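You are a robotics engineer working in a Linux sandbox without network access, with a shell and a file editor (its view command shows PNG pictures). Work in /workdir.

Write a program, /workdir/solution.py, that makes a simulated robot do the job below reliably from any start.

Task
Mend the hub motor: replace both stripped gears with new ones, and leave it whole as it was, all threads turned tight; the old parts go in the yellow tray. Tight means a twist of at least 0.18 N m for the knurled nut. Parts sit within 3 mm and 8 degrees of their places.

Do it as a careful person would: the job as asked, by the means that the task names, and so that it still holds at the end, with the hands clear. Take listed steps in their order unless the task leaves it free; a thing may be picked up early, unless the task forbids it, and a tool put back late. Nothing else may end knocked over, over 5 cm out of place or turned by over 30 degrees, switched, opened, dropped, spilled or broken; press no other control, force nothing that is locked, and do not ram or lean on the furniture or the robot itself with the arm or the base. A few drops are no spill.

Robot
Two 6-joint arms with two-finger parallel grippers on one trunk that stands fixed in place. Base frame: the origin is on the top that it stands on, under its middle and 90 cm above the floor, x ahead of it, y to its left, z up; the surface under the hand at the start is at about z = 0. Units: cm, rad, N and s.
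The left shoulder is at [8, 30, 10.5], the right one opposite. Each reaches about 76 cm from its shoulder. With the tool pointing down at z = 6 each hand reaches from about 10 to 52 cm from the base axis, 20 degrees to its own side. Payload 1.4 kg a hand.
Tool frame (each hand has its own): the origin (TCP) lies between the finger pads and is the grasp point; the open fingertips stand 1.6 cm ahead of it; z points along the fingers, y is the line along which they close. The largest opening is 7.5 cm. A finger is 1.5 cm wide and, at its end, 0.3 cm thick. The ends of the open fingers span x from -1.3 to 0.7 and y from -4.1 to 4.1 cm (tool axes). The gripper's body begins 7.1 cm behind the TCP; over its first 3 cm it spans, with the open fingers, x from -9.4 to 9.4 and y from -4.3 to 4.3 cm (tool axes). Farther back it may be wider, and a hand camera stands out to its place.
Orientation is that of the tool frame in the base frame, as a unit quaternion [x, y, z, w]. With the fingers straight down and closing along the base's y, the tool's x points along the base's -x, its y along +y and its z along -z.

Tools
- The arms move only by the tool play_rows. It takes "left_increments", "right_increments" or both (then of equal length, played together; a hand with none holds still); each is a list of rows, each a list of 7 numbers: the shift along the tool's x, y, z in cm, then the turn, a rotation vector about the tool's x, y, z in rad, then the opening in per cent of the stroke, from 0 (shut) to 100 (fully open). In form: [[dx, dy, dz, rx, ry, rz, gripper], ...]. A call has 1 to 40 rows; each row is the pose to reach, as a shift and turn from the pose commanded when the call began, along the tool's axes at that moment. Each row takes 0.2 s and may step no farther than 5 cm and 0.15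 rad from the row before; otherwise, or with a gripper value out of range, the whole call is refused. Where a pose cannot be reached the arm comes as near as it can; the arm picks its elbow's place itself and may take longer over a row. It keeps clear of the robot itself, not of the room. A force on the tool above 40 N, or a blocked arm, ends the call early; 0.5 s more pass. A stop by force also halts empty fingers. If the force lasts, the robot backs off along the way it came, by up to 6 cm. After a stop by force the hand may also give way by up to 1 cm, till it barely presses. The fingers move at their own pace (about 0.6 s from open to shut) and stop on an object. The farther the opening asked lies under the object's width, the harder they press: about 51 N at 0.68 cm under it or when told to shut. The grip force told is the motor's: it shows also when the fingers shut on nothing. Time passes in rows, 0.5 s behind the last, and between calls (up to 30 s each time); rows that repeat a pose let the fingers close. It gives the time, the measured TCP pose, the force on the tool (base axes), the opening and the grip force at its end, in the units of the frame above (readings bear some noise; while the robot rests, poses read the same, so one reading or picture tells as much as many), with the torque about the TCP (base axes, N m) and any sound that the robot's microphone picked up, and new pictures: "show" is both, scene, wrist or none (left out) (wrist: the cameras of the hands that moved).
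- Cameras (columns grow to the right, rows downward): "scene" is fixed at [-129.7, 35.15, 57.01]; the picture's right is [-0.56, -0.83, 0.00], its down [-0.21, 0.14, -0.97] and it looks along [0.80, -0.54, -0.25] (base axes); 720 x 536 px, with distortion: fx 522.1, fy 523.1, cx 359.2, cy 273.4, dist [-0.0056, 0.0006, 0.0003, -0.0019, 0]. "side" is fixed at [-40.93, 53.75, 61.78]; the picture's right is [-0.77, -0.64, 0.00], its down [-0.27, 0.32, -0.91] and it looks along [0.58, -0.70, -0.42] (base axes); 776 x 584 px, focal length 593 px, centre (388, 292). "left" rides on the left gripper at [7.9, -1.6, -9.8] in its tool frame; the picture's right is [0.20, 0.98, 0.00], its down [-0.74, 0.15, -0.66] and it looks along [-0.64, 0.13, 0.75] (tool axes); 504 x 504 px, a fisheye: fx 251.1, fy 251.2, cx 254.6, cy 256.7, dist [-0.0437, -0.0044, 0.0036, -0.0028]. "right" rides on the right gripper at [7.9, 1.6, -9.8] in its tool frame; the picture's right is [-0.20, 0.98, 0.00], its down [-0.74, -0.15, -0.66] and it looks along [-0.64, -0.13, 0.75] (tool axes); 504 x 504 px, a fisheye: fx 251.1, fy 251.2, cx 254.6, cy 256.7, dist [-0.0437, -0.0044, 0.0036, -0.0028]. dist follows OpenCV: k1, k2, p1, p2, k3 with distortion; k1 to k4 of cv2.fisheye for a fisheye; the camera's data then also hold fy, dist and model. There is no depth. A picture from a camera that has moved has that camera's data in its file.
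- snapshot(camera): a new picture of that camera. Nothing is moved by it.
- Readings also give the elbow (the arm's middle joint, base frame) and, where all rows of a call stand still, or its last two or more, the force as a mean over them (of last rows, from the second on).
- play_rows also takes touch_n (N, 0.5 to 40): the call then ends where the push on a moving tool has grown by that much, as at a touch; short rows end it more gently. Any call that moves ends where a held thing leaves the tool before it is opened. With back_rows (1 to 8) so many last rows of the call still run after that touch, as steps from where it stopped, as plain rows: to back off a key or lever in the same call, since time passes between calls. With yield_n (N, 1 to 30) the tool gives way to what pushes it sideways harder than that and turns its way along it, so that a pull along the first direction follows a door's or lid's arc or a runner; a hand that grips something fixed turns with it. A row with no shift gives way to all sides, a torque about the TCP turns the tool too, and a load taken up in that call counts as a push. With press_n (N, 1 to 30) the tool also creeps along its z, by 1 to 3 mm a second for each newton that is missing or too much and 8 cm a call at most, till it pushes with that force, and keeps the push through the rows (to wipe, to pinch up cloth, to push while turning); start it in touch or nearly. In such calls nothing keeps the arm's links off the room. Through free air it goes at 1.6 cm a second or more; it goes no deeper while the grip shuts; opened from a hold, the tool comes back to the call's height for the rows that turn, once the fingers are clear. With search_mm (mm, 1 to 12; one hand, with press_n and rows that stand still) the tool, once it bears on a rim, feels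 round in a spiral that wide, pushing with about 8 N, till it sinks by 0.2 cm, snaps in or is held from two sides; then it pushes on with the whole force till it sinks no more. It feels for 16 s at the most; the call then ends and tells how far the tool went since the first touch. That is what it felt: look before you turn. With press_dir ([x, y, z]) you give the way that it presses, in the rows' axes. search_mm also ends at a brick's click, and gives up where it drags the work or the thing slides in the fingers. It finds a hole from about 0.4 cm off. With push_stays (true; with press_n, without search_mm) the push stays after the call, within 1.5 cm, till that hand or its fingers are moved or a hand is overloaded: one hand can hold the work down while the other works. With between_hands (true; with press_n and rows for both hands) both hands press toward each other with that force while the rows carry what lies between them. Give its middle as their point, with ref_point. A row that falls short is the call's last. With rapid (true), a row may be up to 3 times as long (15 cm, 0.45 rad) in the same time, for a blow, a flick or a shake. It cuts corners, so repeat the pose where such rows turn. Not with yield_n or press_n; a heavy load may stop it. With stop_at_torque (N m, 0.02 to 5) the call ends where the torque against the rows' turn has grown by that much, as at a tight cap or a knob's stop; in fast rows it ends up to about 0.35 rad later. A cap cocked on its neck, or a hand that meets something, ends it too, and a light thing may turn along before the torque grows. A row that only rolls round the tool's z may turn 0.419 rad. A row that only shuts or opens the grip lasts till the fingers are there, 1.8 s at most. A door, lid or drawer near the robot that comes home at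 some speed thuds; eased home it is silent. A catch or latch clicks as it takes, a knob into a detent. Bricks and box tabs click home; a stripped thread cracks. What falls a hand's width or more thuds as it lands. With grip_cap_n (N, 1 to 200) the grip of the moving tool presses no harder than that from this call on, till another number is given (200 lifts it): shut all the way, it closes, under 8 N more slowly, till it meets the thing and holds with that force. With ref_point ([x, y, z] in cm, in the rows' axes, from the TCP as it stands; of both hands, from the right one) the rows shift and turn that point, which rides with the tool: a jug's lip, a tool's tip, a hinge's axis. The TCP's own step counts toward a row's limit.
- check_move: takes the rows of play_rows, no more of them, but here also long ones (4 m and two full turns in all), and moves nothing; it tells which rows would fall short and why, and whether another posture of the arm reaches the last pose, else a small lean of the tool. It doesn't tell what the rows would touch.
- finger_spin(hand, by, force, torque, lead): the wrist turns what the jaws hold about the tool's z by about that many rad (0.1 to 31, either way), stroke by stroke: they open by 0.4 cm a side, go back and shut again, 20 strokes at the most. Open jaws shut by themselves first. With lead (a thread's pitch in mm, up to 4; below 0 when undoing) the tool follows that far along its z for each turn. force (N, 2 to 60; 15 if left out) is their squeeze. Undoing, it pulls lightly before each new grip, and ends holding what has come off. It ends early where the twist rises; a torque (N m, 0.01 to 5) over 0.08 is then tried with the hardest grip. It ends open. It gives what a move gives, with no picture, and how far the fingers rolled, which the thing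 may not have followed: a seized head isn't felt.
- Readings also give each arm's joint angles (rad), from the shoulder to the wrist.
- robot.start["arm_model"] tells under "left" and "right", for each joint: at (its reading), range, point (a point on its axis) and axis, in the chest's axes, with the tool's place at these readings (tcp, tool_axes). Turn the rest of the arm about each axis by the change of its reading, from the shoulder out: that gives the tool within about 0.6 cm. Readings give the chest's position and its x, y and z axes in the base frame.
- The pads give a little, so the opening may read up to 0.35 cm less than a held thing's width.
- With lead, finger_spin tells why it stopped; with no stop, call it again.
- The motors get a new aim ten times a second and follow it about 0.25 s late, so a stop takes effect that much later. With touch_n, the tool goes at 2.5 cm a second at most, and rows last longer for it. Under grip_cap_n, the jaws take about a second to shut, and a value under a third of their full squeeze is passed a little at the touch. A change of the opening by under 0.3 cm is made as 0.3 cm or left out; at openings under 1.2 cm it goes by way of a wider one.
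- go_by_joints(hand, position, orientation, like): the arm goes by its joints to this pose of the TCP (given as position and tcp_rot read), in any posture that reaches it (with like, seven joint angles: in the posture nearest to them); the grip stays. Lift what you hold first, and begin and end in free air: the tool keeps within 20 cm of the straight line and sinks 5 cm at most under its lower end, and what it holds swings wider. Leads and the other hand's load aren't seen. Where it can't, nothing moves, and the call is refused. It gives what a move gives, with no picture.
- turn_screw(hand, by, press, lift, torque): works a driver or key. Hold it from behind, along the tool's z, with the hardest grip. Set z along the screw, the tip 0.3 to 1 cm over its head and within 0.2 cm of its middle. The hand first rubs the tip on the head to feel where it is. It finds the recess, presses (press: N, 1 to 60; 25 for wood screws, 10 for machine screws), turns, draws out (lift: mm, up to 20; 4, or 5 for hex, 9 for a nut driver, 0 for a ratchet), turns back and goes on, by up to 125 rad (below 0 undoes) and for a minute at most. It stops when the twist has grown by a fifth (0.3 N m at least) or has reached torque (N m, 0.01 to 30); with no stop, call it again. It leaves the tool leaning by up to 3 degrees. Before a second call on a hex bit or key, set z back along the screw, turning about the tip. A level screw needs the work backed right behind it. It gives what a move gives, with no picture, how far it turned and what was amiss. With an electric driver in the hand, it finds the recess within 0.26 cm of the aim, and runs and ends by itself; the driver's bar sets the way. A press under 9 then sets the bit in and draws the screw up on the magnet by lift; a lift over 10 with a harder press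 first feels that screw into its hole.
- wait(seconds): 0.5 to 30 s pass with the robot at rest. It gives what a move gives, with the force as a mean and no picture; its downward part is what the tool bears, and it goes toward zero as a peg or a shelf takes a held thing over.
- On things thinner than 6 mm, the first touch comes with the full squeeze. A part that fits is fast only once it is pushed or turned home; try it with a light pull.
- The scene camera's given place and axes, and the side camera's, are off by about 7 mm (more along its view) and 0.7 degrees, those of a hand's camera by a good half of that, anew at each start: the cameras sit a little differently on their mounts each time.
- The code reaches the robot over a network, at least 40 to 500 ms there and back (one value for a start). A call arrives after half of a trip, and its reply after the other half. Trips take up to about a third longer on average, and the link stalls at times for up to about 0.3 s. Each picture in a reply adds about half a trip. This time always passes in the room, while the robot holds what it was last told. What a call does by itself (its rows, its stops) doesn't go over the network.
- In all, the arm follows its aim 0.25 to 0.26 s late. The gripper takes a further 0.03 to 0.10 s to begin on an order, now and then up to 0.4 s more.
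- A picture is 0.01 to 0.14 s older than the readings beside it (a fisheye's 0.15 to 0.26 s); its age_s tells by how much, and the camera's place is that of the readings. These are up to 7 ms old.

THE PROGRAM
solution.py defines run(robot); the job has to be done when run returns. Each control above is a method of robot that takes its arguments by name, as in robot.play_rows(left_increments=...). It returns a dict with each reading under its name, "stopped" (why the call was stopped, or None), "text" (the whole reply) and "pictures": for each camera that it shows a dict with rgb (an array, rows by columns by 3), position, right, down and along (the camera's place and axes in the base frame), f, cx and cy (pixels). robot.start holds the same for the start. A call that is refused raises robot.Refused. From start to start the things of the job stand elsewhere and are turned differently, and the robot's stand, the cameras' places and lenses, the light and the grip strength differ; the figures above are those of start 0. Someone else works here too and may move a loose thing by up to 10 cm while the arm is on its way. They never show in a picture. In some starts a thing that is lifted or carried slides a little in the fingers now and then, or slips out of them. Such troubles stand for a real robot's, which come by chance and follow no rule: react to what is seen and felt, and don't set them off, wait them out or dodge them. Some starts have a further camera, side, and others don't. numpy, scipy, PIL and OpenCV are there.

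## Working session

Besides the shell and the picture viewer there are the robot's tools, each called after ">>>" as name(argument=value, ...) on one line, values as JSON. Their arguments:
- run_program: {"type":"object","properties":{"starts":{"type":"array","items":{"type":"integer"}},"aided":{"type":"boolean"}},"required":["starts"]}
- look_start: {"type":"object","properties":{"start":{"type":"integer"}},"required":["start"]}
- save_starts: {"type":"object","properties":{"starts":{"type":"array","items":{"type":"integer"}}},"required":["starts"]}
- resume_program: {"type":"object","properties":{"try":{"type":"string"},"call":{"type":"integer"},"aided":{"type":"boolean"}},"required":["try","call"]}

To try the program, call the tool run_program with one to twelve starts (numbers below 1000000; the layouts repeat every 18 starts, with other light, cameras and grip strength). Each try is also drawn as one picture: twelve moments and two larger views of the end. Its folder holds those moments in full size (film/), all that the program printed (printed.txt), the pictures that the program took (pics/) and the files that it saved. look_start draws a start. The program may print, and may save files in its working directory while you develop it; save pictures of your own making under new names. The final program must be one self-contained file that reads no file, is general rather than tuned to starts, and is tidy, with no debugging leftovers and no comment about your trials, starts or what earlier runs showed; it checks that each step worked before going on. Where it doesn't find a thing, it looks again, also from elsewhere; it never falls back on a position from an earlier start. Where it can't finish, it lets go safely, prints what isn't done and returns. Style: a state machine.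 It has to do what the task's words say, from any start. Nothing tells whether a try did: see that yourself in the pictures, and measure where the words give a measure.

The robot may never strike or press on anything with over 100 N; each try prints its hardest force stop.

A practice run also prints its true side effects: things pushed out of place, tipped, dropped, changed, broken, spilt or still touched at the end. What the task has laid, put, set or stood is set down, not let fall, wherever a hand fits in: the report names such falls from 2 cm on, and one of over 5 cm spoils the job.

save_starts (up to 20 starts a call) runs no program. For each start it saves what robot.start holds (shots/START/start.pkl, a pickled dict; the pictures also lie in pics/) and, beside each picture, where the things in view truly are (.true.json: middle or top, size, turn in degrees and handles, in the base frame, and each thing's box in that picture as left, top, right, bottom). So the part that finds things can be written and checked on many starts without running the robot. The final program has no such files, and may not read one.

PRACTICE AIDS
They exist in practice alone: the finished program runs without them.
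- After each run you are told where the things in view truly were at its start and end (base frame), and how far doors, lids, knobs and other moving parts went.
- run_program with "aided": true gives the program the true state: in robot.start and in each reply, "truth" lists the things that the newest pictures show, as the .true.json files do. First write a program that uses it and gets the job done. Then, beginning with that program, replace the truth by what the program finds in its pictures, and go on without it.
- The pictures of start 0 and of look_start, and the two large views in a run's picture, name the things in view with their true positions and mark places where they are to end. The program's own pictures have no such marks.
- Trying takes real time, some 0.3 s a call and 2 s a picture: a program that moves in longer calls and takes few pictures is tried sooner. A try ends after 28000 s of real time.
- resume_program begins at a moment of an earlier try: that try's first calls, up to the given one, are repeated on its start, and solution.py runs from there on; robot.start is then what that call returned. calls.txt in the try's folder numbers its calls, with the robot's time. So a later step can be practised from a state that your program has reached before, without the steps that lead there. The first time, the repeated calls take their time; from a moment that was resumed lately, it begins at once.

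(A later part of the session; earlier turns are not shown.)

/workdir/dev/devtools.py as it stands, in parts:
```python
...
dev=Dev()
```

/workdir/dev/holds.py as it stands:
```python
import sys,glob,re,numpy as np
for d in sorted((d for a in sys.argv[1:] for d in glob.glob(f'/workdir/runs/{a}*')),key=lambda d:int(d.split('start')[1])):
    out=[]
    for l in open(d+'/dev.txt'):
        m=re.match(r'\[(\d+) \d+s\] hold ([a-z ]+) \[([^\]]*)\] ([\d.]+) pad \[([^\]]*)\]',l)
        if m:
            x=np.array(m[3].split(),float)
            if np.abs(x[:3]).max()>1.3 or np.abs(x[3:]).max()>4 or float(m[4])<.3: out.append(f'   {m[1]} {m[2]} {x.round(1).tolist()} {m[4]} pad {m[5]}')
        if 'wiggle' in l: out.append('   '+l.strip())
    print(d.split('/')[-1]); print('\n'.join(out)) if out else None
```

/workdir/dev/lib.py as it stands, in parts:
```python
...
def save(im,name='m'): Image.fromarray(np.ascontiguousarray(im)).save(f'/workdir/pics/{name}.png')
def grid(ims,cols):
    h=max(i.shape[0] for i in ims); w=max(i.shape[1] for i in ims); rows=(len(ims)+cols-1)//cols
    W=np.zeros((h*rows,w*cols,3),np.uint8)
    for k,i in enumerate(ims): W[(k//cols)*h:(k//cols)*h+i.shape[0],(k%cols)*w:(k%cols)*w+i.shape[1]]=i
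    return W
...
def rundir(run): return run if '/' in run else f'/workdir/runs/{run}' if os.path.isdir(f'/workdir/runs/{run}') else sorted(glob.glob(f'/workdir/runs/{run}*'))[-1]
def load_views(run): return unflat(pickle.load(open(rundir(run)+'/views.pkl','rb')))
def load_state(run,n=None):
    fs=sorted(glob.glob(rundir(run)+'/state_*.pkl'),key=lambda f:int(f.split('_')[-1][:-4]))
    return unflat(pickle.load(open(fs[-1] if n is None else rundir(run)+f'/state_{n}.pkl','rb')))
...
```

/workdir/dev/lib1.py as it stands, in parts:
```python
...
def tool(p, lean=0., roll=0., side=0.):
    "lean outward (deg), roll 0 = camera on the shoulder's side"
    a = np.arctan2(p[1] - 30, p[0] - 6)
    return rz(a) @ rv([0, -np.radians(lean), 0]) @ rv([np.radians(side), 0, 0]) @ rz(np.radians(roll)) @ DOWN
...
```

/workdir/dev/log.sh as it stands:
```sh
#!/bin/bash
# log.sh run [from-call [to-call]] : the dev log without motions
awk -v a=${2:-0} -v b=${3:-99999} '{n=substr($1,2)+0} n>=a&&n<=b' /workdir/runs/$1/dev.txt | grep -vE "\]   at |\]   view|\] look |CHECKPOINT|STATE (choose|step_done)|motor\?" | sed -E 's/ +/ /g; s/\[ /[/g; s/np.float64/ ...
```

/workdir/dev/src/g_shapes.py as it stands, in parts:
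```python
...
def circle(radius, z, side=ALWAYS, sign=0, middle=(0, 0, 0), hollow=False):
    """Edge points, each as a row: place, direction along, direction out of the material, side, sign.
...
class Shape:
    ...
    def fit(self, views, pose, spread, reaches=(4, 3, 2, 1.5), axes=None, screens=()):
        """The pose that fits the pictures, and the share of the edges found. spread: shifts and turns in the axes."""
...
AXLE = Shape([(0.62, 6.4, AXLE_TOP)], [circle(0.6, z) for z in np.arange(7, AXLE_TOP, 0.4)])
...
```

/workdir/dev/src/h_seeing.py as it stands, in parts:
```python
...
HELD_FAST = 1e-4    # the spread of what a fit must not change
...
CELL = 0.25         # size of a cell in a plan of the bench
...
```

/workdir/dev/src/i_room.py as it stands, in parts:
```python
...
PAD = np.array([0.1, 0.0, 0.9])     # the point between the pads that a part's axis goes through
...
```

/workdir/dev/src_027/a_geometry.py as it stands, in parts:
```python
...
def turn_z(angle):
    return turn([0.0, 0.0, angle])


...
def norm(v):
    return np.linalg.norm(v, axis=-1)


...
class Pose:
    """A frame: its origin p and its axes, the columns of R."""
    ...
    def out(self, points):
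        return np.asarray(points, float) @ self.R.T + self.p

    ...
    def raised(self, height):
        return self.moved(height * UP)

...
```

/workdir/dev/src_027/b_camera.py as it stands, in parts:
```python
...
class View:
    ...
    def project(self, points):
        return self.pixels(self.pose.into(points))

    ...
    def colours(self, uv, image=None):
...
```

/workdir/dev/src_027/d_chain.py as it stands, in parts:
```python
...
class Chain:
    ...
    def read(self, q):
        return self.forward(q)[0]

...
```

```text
truly, at the start (base frame, cm): planet gear middle [29.9, 18.5, 2.2], turned 100.0 degrees; planet gear middle [34.8, 15.4, 2.2], turned -77.0 degrees; motor cover middle [31.8, 6.3, 8.6], turned -90.0 degrees; seal spacer middle [31.8, 6.3, 10.9], turned -90.0 degrees; knurled nut middle [31.8, 6.3, 11.9], turned -90.0 degrees; yellow tray top [36.2, -21.1, 1.6], turned -90.0 degrees; scrap tray middle [36.2, -21.1, 2.7], turned -90.0 degrees; crimp press sliding table middle [54.0, -36.0, 3.8], slid to 12.0 (shut 0.0, open 12.0); wheel hub bearing middle [32.0, -47.0, 4.1], slid to 0.0 (shut 0.0, open 0.7); programmer start button middle [56.0, -18.2, 4.8], slid to -0.0 (shut 0.0, open 0.3); wheel hub middle [32.0, -47.0, 1.9], turned 0.0 degrees; motor shell middle [31.8, 6.3, 7.3], turned -90.0 degrees; programmer speed limit dial middle [59.5, -12.2, 6.6], turned to 0.0 degrees (shut 0.0, open 120.0); crimp press ram middle [66.5, -36.0, 16.7], slid to -0.0 (shut 0.0, open 3.6); pack charger mode dial middle [58.8, 25.3, 7.4], turned to 0.0 degrees (shut 0.0, open 120.0); pack charger start button middle [57.7, 18.3, 6.2], slid to -0.0 (shut 0.0, open 0.3)
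truly, at the end (base frame, cm): planet gear middle [34.4, 7.7, 6.4], turned 141.0 degrees; planet gear middle [29.2, 7.8, 6.4], turned -91.0 degrees; motor cover middle [31.7, 6.4, 8.6], turned -91.0 degrees; seal spacer middle [31.7, 6.3, 10.9], turned -92.0 degrees; knurled nut middle [31.8, 6.3, 11.9], turned -105.0 degrees; stripped gear middle [36.6, -19.5, 2.6], turned 22.0 degrees; stripped gear middle [37.0, -24.7, 2.6], turned -81.0 degrees; yellow tray top [36.2, -21.1, 1.6], turned -90.0 degrees; wheel hub bearing middle [32.0, -47.0, 4.1], slid to 0.0 (shut 0.0, open 0.7); wheel hub middle [32.0, -47.0, 1.9], turned 0.0 degrees; scrap tray middle [36.2, -21.1, 2.7], turned -90.0 degrees; wheel hub bearing middle [26.0, -56.0, 4.1], slid to 0.0 (shut 0.0, open 0.7); crimp press sliding table middle [54.0, -36.0, 3.8], slid to 12.0 (shut 0.0, open 12.0); motor shell middle [31.8, 6.3, 7.3], turned -91.0 degrees; wheel hub middle [26.0, -56.0, 1.9], turned 0.0 degrees; programmer start button middle [56.0, -18.2, 4.8], slid to -0.0 (shut 0.0, open 0.3)
truly, parts that move: crimp press sliding table slides from 0 (shut) to 120 (open) mm: 120 at the start, 120 to 120 on the way, 120 at the end; wheel hub bearing slides from 0 (shut) to 7 (open) mm: 0 at the start, 0 to 0 on the way, 0 at the end; programmer start button slides from 0 (shut) to 3 (open) mm: -0 at the start, -0 to -0 on the way, -0 at the end; programmer speed limit dial turns from 0 (shut) to 120 (open) degrees: 0 at the start, 0 to 0 on the way, 0 at the end; crimp press ram slides from 0 (shut) to 36 (open) mm: -0 at the start, -0 to -0 on the way, -0 at the end; pack charger mode dial turns from 0 (shut) to 120 (open) degrees: 0 at the start, 0 to 0 on the way, 0 at the end; pack charger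 start button slides from 0 (shut) to 3 (open) mm: -0 at the start, -0 to -0 on the way, -0 at the end; load tester load button slides from 0 (shut) to 3 (open) mm: -0 at the start, -0 to -0 on the way, -0 at the end
The motor is mended.

start 56: the program ran to its end; ended at 906 s after 451 calls; force stops 0; side effects: none; picture: runs/028_start56/film.png
truly, at the start (base frame, cm): planet gear middle [22.1, 16.7, 2.2], turned 19.0 degrees; planet gear middle [30.6, 15.6, 2.2], turned -65.0 degrees; motor cover middle [31.8, 6.3, 8.6], turned -90.0 degrees; seal spacer middle [31.8, 6.3, 10.9], turned -90.0 degrees; knurled nut middle [31.8, 6.3, 11.9], turned -90.0 degrees; yellow tray top [36.2, -21.1, 1.6], turned -90.0 degrees; scrap tray middle [36.2, -21.1, 2.7], turned -90.0 degrees; crimp press sliding table middle [54.0, -36.0, 3.8], slid to 12.0 (shut 0.0, open 12.0); wheel hub bearing middle [32.0, -47.0, 4.1], slid to 0.0 (shut 0.0, open 0.7); wheel hub middle [32.0, -47.0, 1.9], turned 0.0 degrees; motor shell middle [31.8, 6.3, 7.3], turned -90.0 degrees; programmer speed limit dial middle [59.5, -12.2, 6.6], turned to 0.0 degrees (shut 0.0, open 120.0); crimp press ram middle [66.5, -36.0, 16.7], slid to -0.0 (shut 0.0, open 3.6); pack charger mode dial middle [58.8, 25.3, 7.4], turned to 0.0 degrees (shut 0.0, open 120.0); pack charger start button middle [57.7, 18.3, 6.2], slid to -0.0 (shut 0.0, open 0.3); wheel hub bearing middle [26.0, -56.0, 4.1], slid to 0.0 (shut 0.0, open 0.7)
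truly, at the end (base frame, cm): planet gear middle [34.4, 7.8, 6.4], turned 89.0 degrees; planet gear middle [29.2, 7.8, 6.4], turned -144.0 degrees; motor cover middle [31.7, 6.2, 8.6], turned -91.0 degrees; seal spacer middle [31.7, 6.3, 10.9], turned -90.0 degrees; knurled nut middle [31.8, 6.3, 11.9], turned -104.0 degrees; stripped gear middle [36.6, -19.1, 2.6], turned 20.0 degrees; stripped gear middle [36.7, -23.7, 2.6], turned -85.0 degrees; yellow tray top [36.2, -21.1, 1.6], turned -90.0 degrees; wheel hub bearing middle [32.0, -47.0, 4.1], slid to 0.0 (shut 0.0, open 0.7); wheel hub middle [32.0, -47.0, 1.9], turned 0.0 degrees; scrap tray middle [36.2, -21.1, 2.7], turned -90.0 degrees; wheel hub bearing middle [26.0, -56.0, 4.1], slid to 0.0 (shut 0.0, open 0.7); crimp press sliding table middle [54.0, -36.0, 3.8], slid to 12.0 (shut 0.0, open 12.0); wheel hub middle [26.0, -56.0, 1.9], turned 0.0 degrees; motor shell middle [31.8, 6.3, 7.3], turned -91.0 degrees; pack charger mode dial middle [58.8, 25.3, 7.4], turned to 0.0 degrees (shut 0.0, open 120.0)
truly, parts that move: crimp press sliding table slides from 0 (shut) to 120 (open) mm: 120 at the start, 120 to 120 on the way, 120 at the end; wheel hub bearing slides from 0 (shut) to 7 (open) mm: 0 at the start, 0 to 0 on the way, 0 at the end; programmer speed limit dial turns from 0 (shut) to 120 (open) degrees: 0 at the start, 0 to 0 on the way, 0 at the end; crimp press ram slides from 0 (shut) to 36 (open) mm: -0 at the start, -0 to -0 on the way, -0 at the end; pack charger mode dial turns from 0 (shut) to 120 (open) degrees: 0 at the start, 0 to 0 on the way, 0 at the end; pack charger start button slides from 0 (shut) to 3 (open) mm: -0 at the start, -0 to -0 on the way, -0 at the end; load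 tester load button slides from 0 (shut) to 3 (open) mm: -0 at the start, -0 to -0 on the way, -0 at the end; bearing press sliding table slides from 0 (shut) to 120 (open) mm: 120 at the start, 120 to 120 on the way, 120 at the end
The motor is mended.
```

```bash
cd /workdir/dev; ls /workdir/runs | tail -14; python stats.py 028; python holds.py 028 | cut -c1-130; grep -c SETBACK /workdir/runs/028_*/dev.txt
```

```text
027_start7
027_start9
028_start11
028_start14
028_start19
028_start20
028_start27
028_start3
028_start34
028_start38
028_start52
028_start56
028_start6
028_start8
                           3     6     8    11    14    19    20    27    34    38    52    56
confirm cover          71/77 72/78 62/66 75/79 61/64 67/77 72/76 65/69 61/73 27/63 70/74 73/79
confirm new gear       69/82 75/78 66/72 75/78 63/67 72/81 70/80 73/77 69/80 67/68 76/83 73/78
confirm nut            64/67 76/76 62/71 72/74 58/60 79/83 74/76 57/72 68/72  0/63 70/74 76/77
confirm retainer       46/63 52/69 47/59 64/65 50/56 53/68 53/61 50/60 52/59 50/59 47/70 45/63
confirm spacer         47/55 58/67 59/60 60/62 40/53 63/65 53/61 54/61 56/58 55/63 62/72 63/65
confirm yellow tray    43/55 54/61 57/71 33/49 46/57 64/68 42/44 46/59 55/58 45/59 56/56 42/45
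hold cover             73/81 82/86 67/82 80/81 70/82 81/88 76/84 74/78 81/86 64/74 80/84 80/82
hold new gear          66/76 57/73 55/68 66/70 49/70 66/73  0/62 57/70  0/68  0/69 59/80 60/72
hold nut               51/59 56/64 44/46 58/71 57/60 55/63 52/67 56/66 61/67 40/54 63/67 60/82
hold retainer          57/61 60/69 52/57 57/62 52/55 57/62 58/65 52/61 51/60 44/52 51/61 53/63
hold spacer            70/72 54/62 42/56 62/68 50/60 59/62  0/60  0/62 51/62 54/58 66/69 68/75
hold stripped gear     50/67 54/56 59/62 42/58 48/57 57/64 52/67 44/65 57/62 49/57 56/64 60/68
inspect                52/52 58/58 49/49 60/60 48/48 57/57 52/52 51/51 50/50 52/52 57/57 60/60
look/100                0/46  0/33  0/34  0/42  0/44  0/32  0/36  0/43  0/42  0/26  0/32  0/32
motor cover            70/78 70/79 68/73 70/79 68/75 76/82 65/75 65/75 66/78 69/73 73/79 71/80
motor motor            49/61 52/65 40/53 53/65 37/49 52/69 55/62 42/63 37/61 34/49 54/67 54/65
nut                    56/67 57/74 46/61 49/67 46/61 62/74 54/73 56/73 52/72 43/61 54/73 54/73
review cover           84/84 86/86 88/88 81/81 81/81 86/86 87/87 80/80 85/85 80/80 90/90 88/88
review nut             65/65 74/74 60/60 77/77 56/56 74/74 76/76 72/72 73/73 73/73 83/83 76/76
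seat cover             83/83 80/80 79/79 82/82 73/73 85/85 81/81 80/80 76/76 73/73 86/86 79/79
seat new gear          65/70 70/72 61/63 62/65 61/63 65/68 65/67 60/64 66/67 56/60 70/71 64/67
seat retainer          58/58 67/67 52/52 61/61 51/51 55/55 63/63 59/59 56/56 55/55 60/60 67/67
seat spacer            69/69 80/80 68/68 65/65 60/60 67/67 67/67 54/54 64/64 64/64 70/70 71/71
~colour cover           0.35  0.28  0.14  0.18  0.23  0.37  0.16  0.14  0.47  0.30  0.14  0.27
~colour new             0.10  0.30  0.32  0.29  0.13  0.19  0.35  0.36  0.59  0.13  0.19  0.15
~colour nut             0.78  0.98  0.70  0.97  1.02  1.05  1.51  0.88  0.89  1.83  0.75  0.86
~colour retainer        0.63  0.73  0.66  0.58  0.58  0.72  0.81  0.68  0.75  0.82  0.74  0.73
~colour spacer          0.91  0.81  0.77  0.70  0.83  0.95  1.22  0.87  0.80  0.93  0.96  0.90
~colour yellow          0.72  0.77  0.92  0.65  0.60  0.67  0.94  1.29  0.78  0.71  0.81  1.28
028_start3
   125 spacer [-1.9, -0.3, -0.1, 0.3, -2.6, 0.0] 0.737 pad -0.02  0.2   0.9 
028_start6
   128 spacer [2.1, -0.3, 0.6, 0.4, 1.7, -0.0] 0.537 pad  0.15 -0.07  0.83
028_start8
   106 nut [-1.5, 0.2, 2.1, 0.2, -1.5, -0.0] 0.548 pad 0.   0.03 0.99
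   347 spacer [-2.4, 0.8, 4.7, -0.7, 1.7, 0.0] 0.564 pad -0.37  0.3   1.11
   [352 760s] wiggle at 1.288
   373 nut [0.0, 1.7, -0.4, -0.2, -2.6, -0.0] 0.439 pad  0.02 -0.    0.88
028_start11
028_start14
   104 nut [-1.8, 0.2, 2.6, 0.3, -1.6, 0.0] 0.675 pad 0.1  0.12 1.01
   125 spacer [-1.1, 0.0, 2.3, 0.2, 1.7, -0.0] 0.615 pad -0.18  0.12  1.08
   [369 707s] wiggle at 1.311
028_start19
028_start20
   237 new gear [-0.2, -0.2, 0.0, 0.4, 1.0, 0.4] 0.0 pad -0.08  0.04  1.51
   342 spacer [-0.2, -0.3, 0.1, -0.5, 1.7, -0.0] 0.0 pad 0.02 0.13 0.62
028_start27
   148 cover [2.2, -0.0, 8.4, 0.2, 1.4, -0.0] 0.74 pad -0.02  0.01  3.96
   285 retainer [0.7, -0.1, 2.0, 0.5, 0.8, -4.8] 0.523 pad -0.02  0.06  1.15
   342 spacer [-0.2, 0.1, -0.0, -0.9, -4.5, -0.0] 0.676 pad -0.01  0.02  0.62
   [346 676s] wiggle at 2.37
   351 spacer [-1.4, 1.0, 0.0, 0.0, 2.0, -0.0] 0.0 pad -0.19  0.06  0.63
   [373 724s] wiggle at 1.315
028_start34
   215 stripped gear [-1.8, -0.1, 2.2, 0.5, -0.7, -0.1] 0.625 pad  0.15 -0.03  1.79
   245 new gear [0.1, -0.4, 0.0, 0.4, 0.9, -2.0] 0.0 pad 0.02 0.04 1.54
028_start38
   [387 728s] wiggle at 2.463
   [390 734s] wiggle at 1.291
   [393 741s] wiggle at 0.292
   396 new gear [-0.0, -0.3, 0.0, -0.6, 0.8, 0.0] 0.0 pad 0.04 0.03 1.6 
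   [498 928s] wiggle at 2.348
028_start52
028_start56
   230 new gear [-0.0, 1.5, -0.2, -1.0, -1.8, -1.0] 0.738 pad -0.08  0.02  1.54
/workdir/runs/028_start11/dev.txt:0
/workdir/runs/028_start14/dev.txt:0
/workdir/runs/028_start19/dev.txt:0
/workdir/runs/028_start20/dev.txt:0
/workdir/runs/028_start27/dev.txt:0
/workdir/runs/028_start3/dev.txt:0
/workdir/runs/028_start34/dev.txt:0
/workdir/runs/028_start38/dev.txt:7
/workdir/runs/028_start52/dev.txt:0
/workdir/runs/028_start56/dev.txt:0
/workdir/runs/028_start6/dev.txt:0
/workdir/runs/028_start8/dev.txt:0
```

```bash
cd /workdir/dev; n=$(grep SETBACK /workdir/runs/028_start38/dev.txt | head -1 | sed -E 's/\[([0-9]+).*/\1/'); ./log.sh 028_start38 $((n-12)) $((n+45)) | head -70; grep -n "SETBACK" /workdir/runs/028_start38/dev.txt
```

```text
[146 284s] hold cover [0.74 -0. 0.03 0.29 0.4 -0. ] 0.792 pad [0.01 -0.03 3.2 ]
[146 284s] STATE park cover park
[146 284s] travel 21 0 0.2 [(1.128722832996098), (1.7999999999999927)]
[148 293s] hold cover [-0.16 0.02 0.23 -0.11 -0.09 0. ] 0.802 pad [0.01 -0.02 3.22]
[152 299s] set down [23.89 47.64 1.43] 0.522 0.637
[156 303s] confirm cover [0.99 -0.8 -0. ] 89.382 0.354 0.28
[156 303s] SETBACK the cover is not where it was
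[156 303s] STATE recover cover park
[158 306s] STATE search cover park
[158 306s] travel 0 0 5.677 [(7.46671788701452), (9.099999999999998)]
[160 309s] travel 0 0 7.1 [(9.110103307352968), (9.100000000000001)]
[162 311s] travel 0 0 7.098 [(9.111132558371374), (9.100000000000003)]
[164 313s] spot cover [24.7 47.57 2.45] [24.28 47.41 1.31] 5.16 0.655 0.268
[164 313s] spot cover [43.7 32.07 3.65] [40.68 32.46 5.08] 30.395 0.236 0.524
[164 313s] spot cover [42.95 56.07 3.65] [43.27 55.18 2.86] 30.568 0.251 0.454
[164 313s] spot cover [45.95 44.32 2.45] [43.99 44.2 2.91] 23.242 0.285 0.499
[164 313s] STATE approach cover park
[164 313s] grasp cover 2.0 lean 0.0 rolls -0.094 None
[164 313s] travel 0 0 1.517 [(9.07785771614602), (3.517457831640845)]
[166 324s] confirm cover [-0.21 -0.29 -0. ] 89.16 0.567 0.258
[166 324s] STATE take cover park
[168 326s] confirm cover [0.17 0.17 -0. ] 89.16 0.627 0.275
[174 336s] hold cover [0.43 0.17 0.1 -0.03 0.14 0. ] 0.733 pad [0.06 -0.04 3.12]
[174 336s] STATE park cover park
[174 336s] travel 0 0 0.2 [(2.4385194471515304), (1.7999999999999945)]
[176 338s] hold cover [0.05 -0.07 -0.04 0.35 0.02 -0. ] 0.719 pad [0.05 -0.05 3.12]
[180 344s] set down [24.11 47.85 1.46] 0.605 0.637
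[184 349s] confirm cover [0.25 -0.52 -0. ] 89.241 0.272 0.264
[184 349s] SETBACK the cover is not where it was
[184 349s] STATE recover cover park
[186 352s] STATE search cover park
[186 352s] travel 0 0 7.1 [(8.624958587610543), (9.100000000000003)]
[188 354s] travel 0 0 7.089 [(9.088404035933866), (9.100000000000003)]
[190 356s] travel 0 0 7.07 [(9.066837177868223), (9.099999999999996)]
[192 358s] spot cover [24.95 47.82 2.45] [24.34 47.66 1.26] 4.835 0.545 0.28
[192 358s] spot cover [43.7 32.07 3.65] [42.92 32.45 3.09] 24.869 0.256 0.516
[192 358s] spot cover [46.2 43.32 2.45] [45.33 43.71 1.94] 22.508 0.291 0.501
[192 358s] spot cover [42.95 56.07 3.65] [42.89 55.73 2.65] 31.653 0.295 0.44
[192 358s] STATE approach cover park
[192 358s] grasp cover 2.0 lean 0.0 rolls 0.363 None
[192 358s] travel 0 0 1.581 [(9.160129683404364), (3.5807148428857145)]
[194 369s] confirm cover [-1.22 1. 0. ] 89.241 0.375 0.29
[194 369s] SETBACK the cover is not where it was
[194 369s] STATE recover cover park
[196 372s] STATE search cover park
[196 372s] travel 0 0 7.1 [(8.517064749034057), (9.1)]
[198 374s] travel 0 0 7.06 [(9.049994627270378), (9.100000000000001)]
[200 376s] travel 0 0 7.074 [(9.071362931683414), (9.1)]
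277:[156 303s] SETBACK the cover is not where it was
341:[184 349s] SETBACK the cover is not where it was
373:[194 369s] SETBACK the cover is not where it was
437:[222 414s] SETBACK the cover is not where it was
501:[250 459s] SETBACK the cover is not where it was
565:[278 504s] SETBACK the cover is not where it was
1085:[509 950s] SETBACK the nut is not where it was
```

```bash
cd /workdir/dev; cat > t.py <<'EOF'
from lib import *
run='028_start38'; V=load_views(run); job=load_state(run)
ims=[[v for v in V if v.call==n][0].rgb[::-1,::-1] for n in (148,156,162)]
room=job.room; b=np.uint8(np.clip(room.bare*25,0,255)); c=(np.array([23.9,47.6])-room.grid[0,0,:2])/CELL
im=np.repeat(b[...,None],3,2).copy(); cv2.circle(im,(int(c[1]),int(c[0])),int(5.8/CELL),(255,0,0),1)
ims.append(cv2.resize(im[::-1,::-1],(504,504)))
for k in (8,9): ims.append(cv2.resize(V[k].colours(V[k].project(room.grid)).clip(0,255).astype(np.uint8)[::-1,::-1],(504,504)))
save(grid(ims,3)); print(room.bench,job.hand.shoulder)
EOF
python t.py; for a in "8 343 358" "14 362 376" "27 366 380" "38 380 398"; do set -- $a; echo "== $1"; ./log.sh 028_start$1 $2 $3 | grep -v travel; done
```

```text
0.6371771499063055 [ 5.99 30.01  6.43]
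== 8
[343 741s] hold spacer [-0.23 0.2 -0.09 1.06 1.83 -0. ] 0.605 pad [-0.05 0.12 0.7 ]
[343 741s] STATE mount spacer mount
[345 747s] hold spacer [-0.22 0.35 -0.12 -1. -1.02 0. ] 0.553 pad [-0.08 0.11 0.69]
[347 749s] slid? 0.395 0.564 [-2.38 0.8 4.71 -0.71 1.72 0. ]
[347 749s] hold spacer [-2.38 0.8 4.71 -0.71 1.72 0. ] 0.564 pad [-0.37 0.3 1.11]
[347 749s] motor cover [0.56 0. 0. ] -0.013 0.705
[350 755s] entry miss [-0.47 0.8 0.04] turn [-0.49 -0.29 -0.23]
[352 760s] wiggle at 1.288
== 14
[363 699s] hold nut [0.24 0.05 -0.29 -0.23 0.25 -0. ] 0.595 pad [0.06 0. 0.79]
[365 700s] hold nut [0.12 -0.2 -0.1 0.03 -0.13 0. ] 0.643 pad [0.07 0.03 0.78]
[365 700s] motor cover [-0.41 -0.11 -0. ] 0.028 0.676
[368 705s] entry miss [0.47 -0.36 2.63] turn [-0.19 0.07 -0.02]
[369 707s] wiggle at 1.311
== 27
[367 716s] hold nut [0.04 -0.12 0.04 0.12 1.1 0. ] 0.732 pad [0.07 0.05 0.74]
[369 718s] hold nut [0.02 -0.24 0.18 0.17 0.62 0. ] 0.659 pad [0.06 0.07 0.75]
[369 718s] motor cover [-0.37 0.22 -0. ] 0.098 0.694
[372 722s] entry miss [0.1 -0.5 0.54] turn [0.16 -0.44 0.05]
[373 724s] wiggle at 1.315
[377 730s] hold nut [-0.11 0.57 -0.11 -0.4 1.01 0. ] 0.561 pad [0.06 0.01 0.74]
[377 730s] down 0.015
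[377 730s] STATE start_thread nut mount
[380 739s] STATE tighten nut tighten
[380 739s] nut lean 0.0
== 38
[381 718s] hold new gear [-0.35 0.19 -0.09 -0.12 -0.97 -0.54] 0.714 pad [0.03 -0.04 1.6 ]
[383 720s] hold new gear [0.07 -0.6 -0.11 1.39 -0.03 1.89] 0.721 pad [0.04 -0.02 1.59]
[383 720s] motor motor [-0.59 0.37 -0. ] -90.071 0.467
[386 726s] entry miss [-0.74 -0.65 -0.93] turn [0.65 0.26 -0.05]
[387 728s] wiggle at 2.463
[390 734s] wiggle at 1.291
[393 741s] wiggle at 0.292
[396 746s] hold new gear [-0.02 -0.26 0.03 -0.63 0.76 0.03] 0.0 pad [0.04 0.03 1.6 ]
[396 746s] down -0.183
```

View /workdir/pics/m.png

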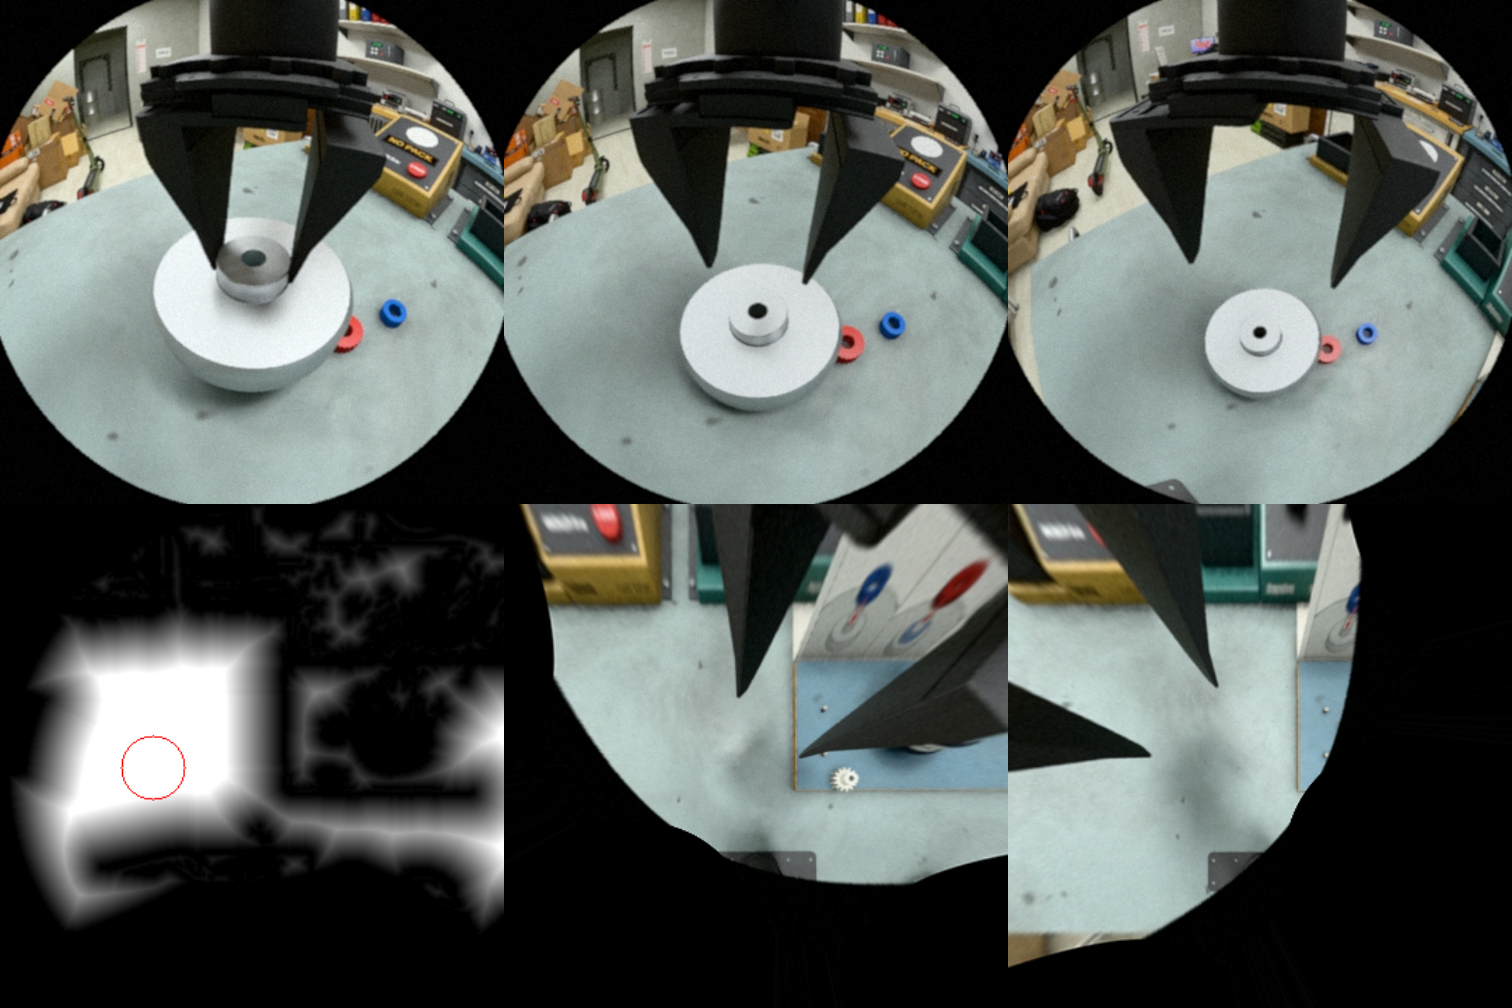

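```bash
cd /workdir/dev; ./log.sh 028_start38 100 140 | grep -E "set down|confirm"; ./log.sh 028_start38 505 520 | grep -E "spot|confirm" | head -3; cat > t.py <<'EOF'
from lib import *
import re,collections
R=collections.defaultdict(list)
for d in sorted(glob.glob('/workdir/runs/02[78]_*')):
    part=None
    for l in open(d+'/dev.txt'):
        m=re.search(r'STATE (park|scrap) (\w+)',l)
        if m: part=m[2]
        m=re.search(r'set down \[([^\]]*)\] (\S+) (\S+)',l)
        if m: R[part].append(float(m[1].split()[2])-float(m[3]))
        m=re.search(r'STATE mount ([a-z]+)',l)
        if m: part=m[1]
        m=re.search(r'\] down (\S+)',l)
        if m: R['down '+part].append(float(m[1]))
for k,r in R.items(): r=np.sort(r); print(k,len(r),r[:3].round(2),np.median(r).round(2),r[-8:].round(2))
EOF
python t.py
cat > t2.py <<'EOF'
from lib import *
import re,collections
res=collections.defaultdict(list); got=collections.defaultdict(list)
for run in ('027_start16','028_start8','028_start14','028_start38','027_start5'):
  V=load_views(run); L=open(rundir(run)+'/dev.txt').read().splitlines(); job=load_state(run)
  for i,l in enumerate(L):
    m=re.match(r'\[(\d+) \d+s\] hold ([a-z ]+) \[.*\] (\S+) pad \[(.*)\]',l)
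    if not m or ' down ' in L[i+1] or m[2] in('cover',): continue
    v=[v for v in V if v.call==int(m[1])][0]; part={'new gear':job.new[0],'stripped gear':job.old[0]}.get(m[2]) or getattr(job,m[2]); sh=part.shape
    tw=0.1 if sh.period else HELD_FAST; sc=[(AXLE,job.axle.pose)]
    spread = [0.15, 0.08, 0.05, 0.02, 0.04, tw]; tight=[0.03,0.05,0.15,0.02,0.04,tw]
    pad=np.array(m[4].split(),float)
    best=max((sh.fit([v],Pose(v.tool.out(PAD),turn_z(y))@Pose(-pad),spread,axes=v.tool.R,screens=sc) for y in np.arange(0,6.28,.41)),key=lambda f:f[1])
    pose,share=sh.fit([v],best[0],spread,axes=v.tool.R,screens=sc)
    if share<.35: continue
    def search(P):
        fs=[sh.fit([v],P.raised(-d)@Pose(np.zeros(3),turn_z(t)),tight,axes=v.tool.R,screens=sc) for d in (.25,.5,.75,1) for t in ((-.12,0,.12) if sh.period else (0,))]
        return max(fs,key=lambda f:f[1])
    f=search(pose)
    if f[0].p[2]<pose.p[2]-.15: res[m[2]].append((round(f[1]-share,2),round((pose.p[2]-f[0].p[2])*10,1),round(share,2)))
    else: res[m[2]].append((-1,0,0))
    if not sh.period or i%3==0:
      for d in .3,.8:
        P=pose.raised(d); p0,s0=sh.fit([v],P,spread,axes=v.tool.R,screens=sc); f=search(P)
        if f[0].p[2]<P.p[2]-.15 and f[1]>max(s0-.05,.4): p0=f[0]
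        got[m[2],d].append(norm((p0.p-pose.p)[:2])*10)
for k,r in res.items(): print(k,len(r),[tuple(map(float,x)) for x in sorted(r)[-4:]])
for k,r in got.items(): print(k,len(r),np.median(r).round(1),np.sort(r)[-5:].round(1))
EOF
time python t2.py
```

```text
[111 220s] set down [31.99 34.02 0.63] 0.257 0.637
[115 225s] confirm nut [-0.4 -1.12 -0. ] 153.125 0.63 0.858
[117 233s] confirm spacer [-0.18 -0.01 0. ] -0.0 0.692 0.604
[119 234s] confirm spacer [0.23 -0.11 -0. ] -0.0 0.769 0.607
[132 259s] set down [34.07 41.25 0.63] 0.466 0.637
[136 264s] confirm spacer [-0.08 0.28 0. ] 21.787 0.592 0.926
[138 270s] confirm cover [0. -0.01 0. ] -0.0 0.774 0.272
[140 273s] confirm cover [0.02 0.02 -0. ] -0.0 0.743 0.244
[509 950s] confirm nut [-1.32 -0.71 -0. ] 153.125 0.0 1.835
[517 960s] spot nut [29.7 43.07 1.17] [29.43 42.71 0.68] 0.905 0.704 1.036
[519 964s] confirm nut [-0.97 -0.71 -0. ] 153.125 0.679 1.364
nut 24 [-0.11 -0.09 -0.03] 0.1 [0.14 0.15 0.16 0.16 0.18 0.19 0.23 0.26]
spacer 24 [-0.09 -0.06 -0.03] 0.06 [0.11 0.11 0.12 0.13 0.16 0.17 0.22 0.3 ]
cover 29 [0.01 0.02 0.02] 0.11 [0.21 0.24 0.31 0.79 0.82 0.83 0.84 0.86]
retainer 24 [-0.08 -0.07 -0.04] 0.05 [0.09 0.11 0.12 0.15 0.16 0.19 0.23 0.48]
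stripped 48 [0.1  2.24 2.31] 2.67 [3.2  3.34 3.35 3.44 3.51 3.54 3.6  3.67]
down new 46 [-0.18 -0.04 -0.03] 0.06 [0.12 0.12 0.13 0.13 0.14 0.15 0.16 0.2 ]
down retainer 23 [-0.11 -0.09 -0.08] -0.04 [-0.02 -0.02 -0.02 -0.02 -0.01 -0.01 -0.    0.01]
down cover 23 [-0.06 -0.05 -0.05] -0.02 [-0.01 -0.01 -0.01 -0.01 -0.01 -0.   -0.    0.01]
down spacer 23 [-0.14 -0.13 -0.1 ] 0.0 [0.   0.02 0.02 0.04 0.07 0.07 0.08 0.15]
down nut 23 [-0.17 -0.02  0.01] 0.1 [0.16 0.16 0.17 0.19 0.2  0.22 0.23 0.28]
nut 25 [(-1.0, 0.0, 0.0), (-1.0, 0.0, 0.0), (-1.0, 0.0, 0.0), (-1.0, 0.0, 0.0)]
spacer 25 [(-1.0, 0.0, 0.0), (-1.0, 0.0, 0.0), (-1.0, 0.0, 0.0), (-0.23, 9.1, 0.63)]
retainer 25 [(-1.0, 0.0, 0.0), (-1.0, 0.0, 0.0), (-1.0, 0.0, 0.0), (-1.0, 0.0, 0.0)]
stripped gear 18 [(-0.03, 10.4, 0.41), (-0.02, 1.7, 0.37), (0.02, 2.8, 0.42), (0.07, 7.8, 0.35)]
new gear 29 [(-1.0, 0.0, 0.0), (-1.0, 0.0, 0.0), (-1.0, 0.0, 0.0), (-1.0, 0.0, 0.0)]
('nut', 0.3) 25 0.1 [0.3 0.3 0.4 1.8 2.1]
('nut', 0.8) 25 0.1 [0.2 0.2 0.3 0.4 0.9]
('spacer', 0.3) 25 0.1 [0.2 0.2 0.2 0.4 0.4]
('spacer', 0.8) 25 0.1 [0.2 0.2 0.2 0.4 0.4]
('retainer', 0.3) 8 0.1 [0.1 0.1 0.1 0.1 0.1]
('retainer', 0.8) 8 0.1 [0.1 0.1 0.1 0.1 0.7]
('stripped gear', 0.3) 7 0.3 [0.2 0.3 0.5 0.5 1.5]
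('stripped gear', 0.8) 7 0.3 [0.2 0.3 0.5 0.5 0.9]
('new gear', 0.3) 13 0.2 [0.3 0.3 0.3 0.4 0.7]
('new gear', 0.8) 13 0.2 [0.2 0.2 0.3 0.3 0.8]
real	1m43.348s
user	1m42.864s
sys	0m0.554s
```

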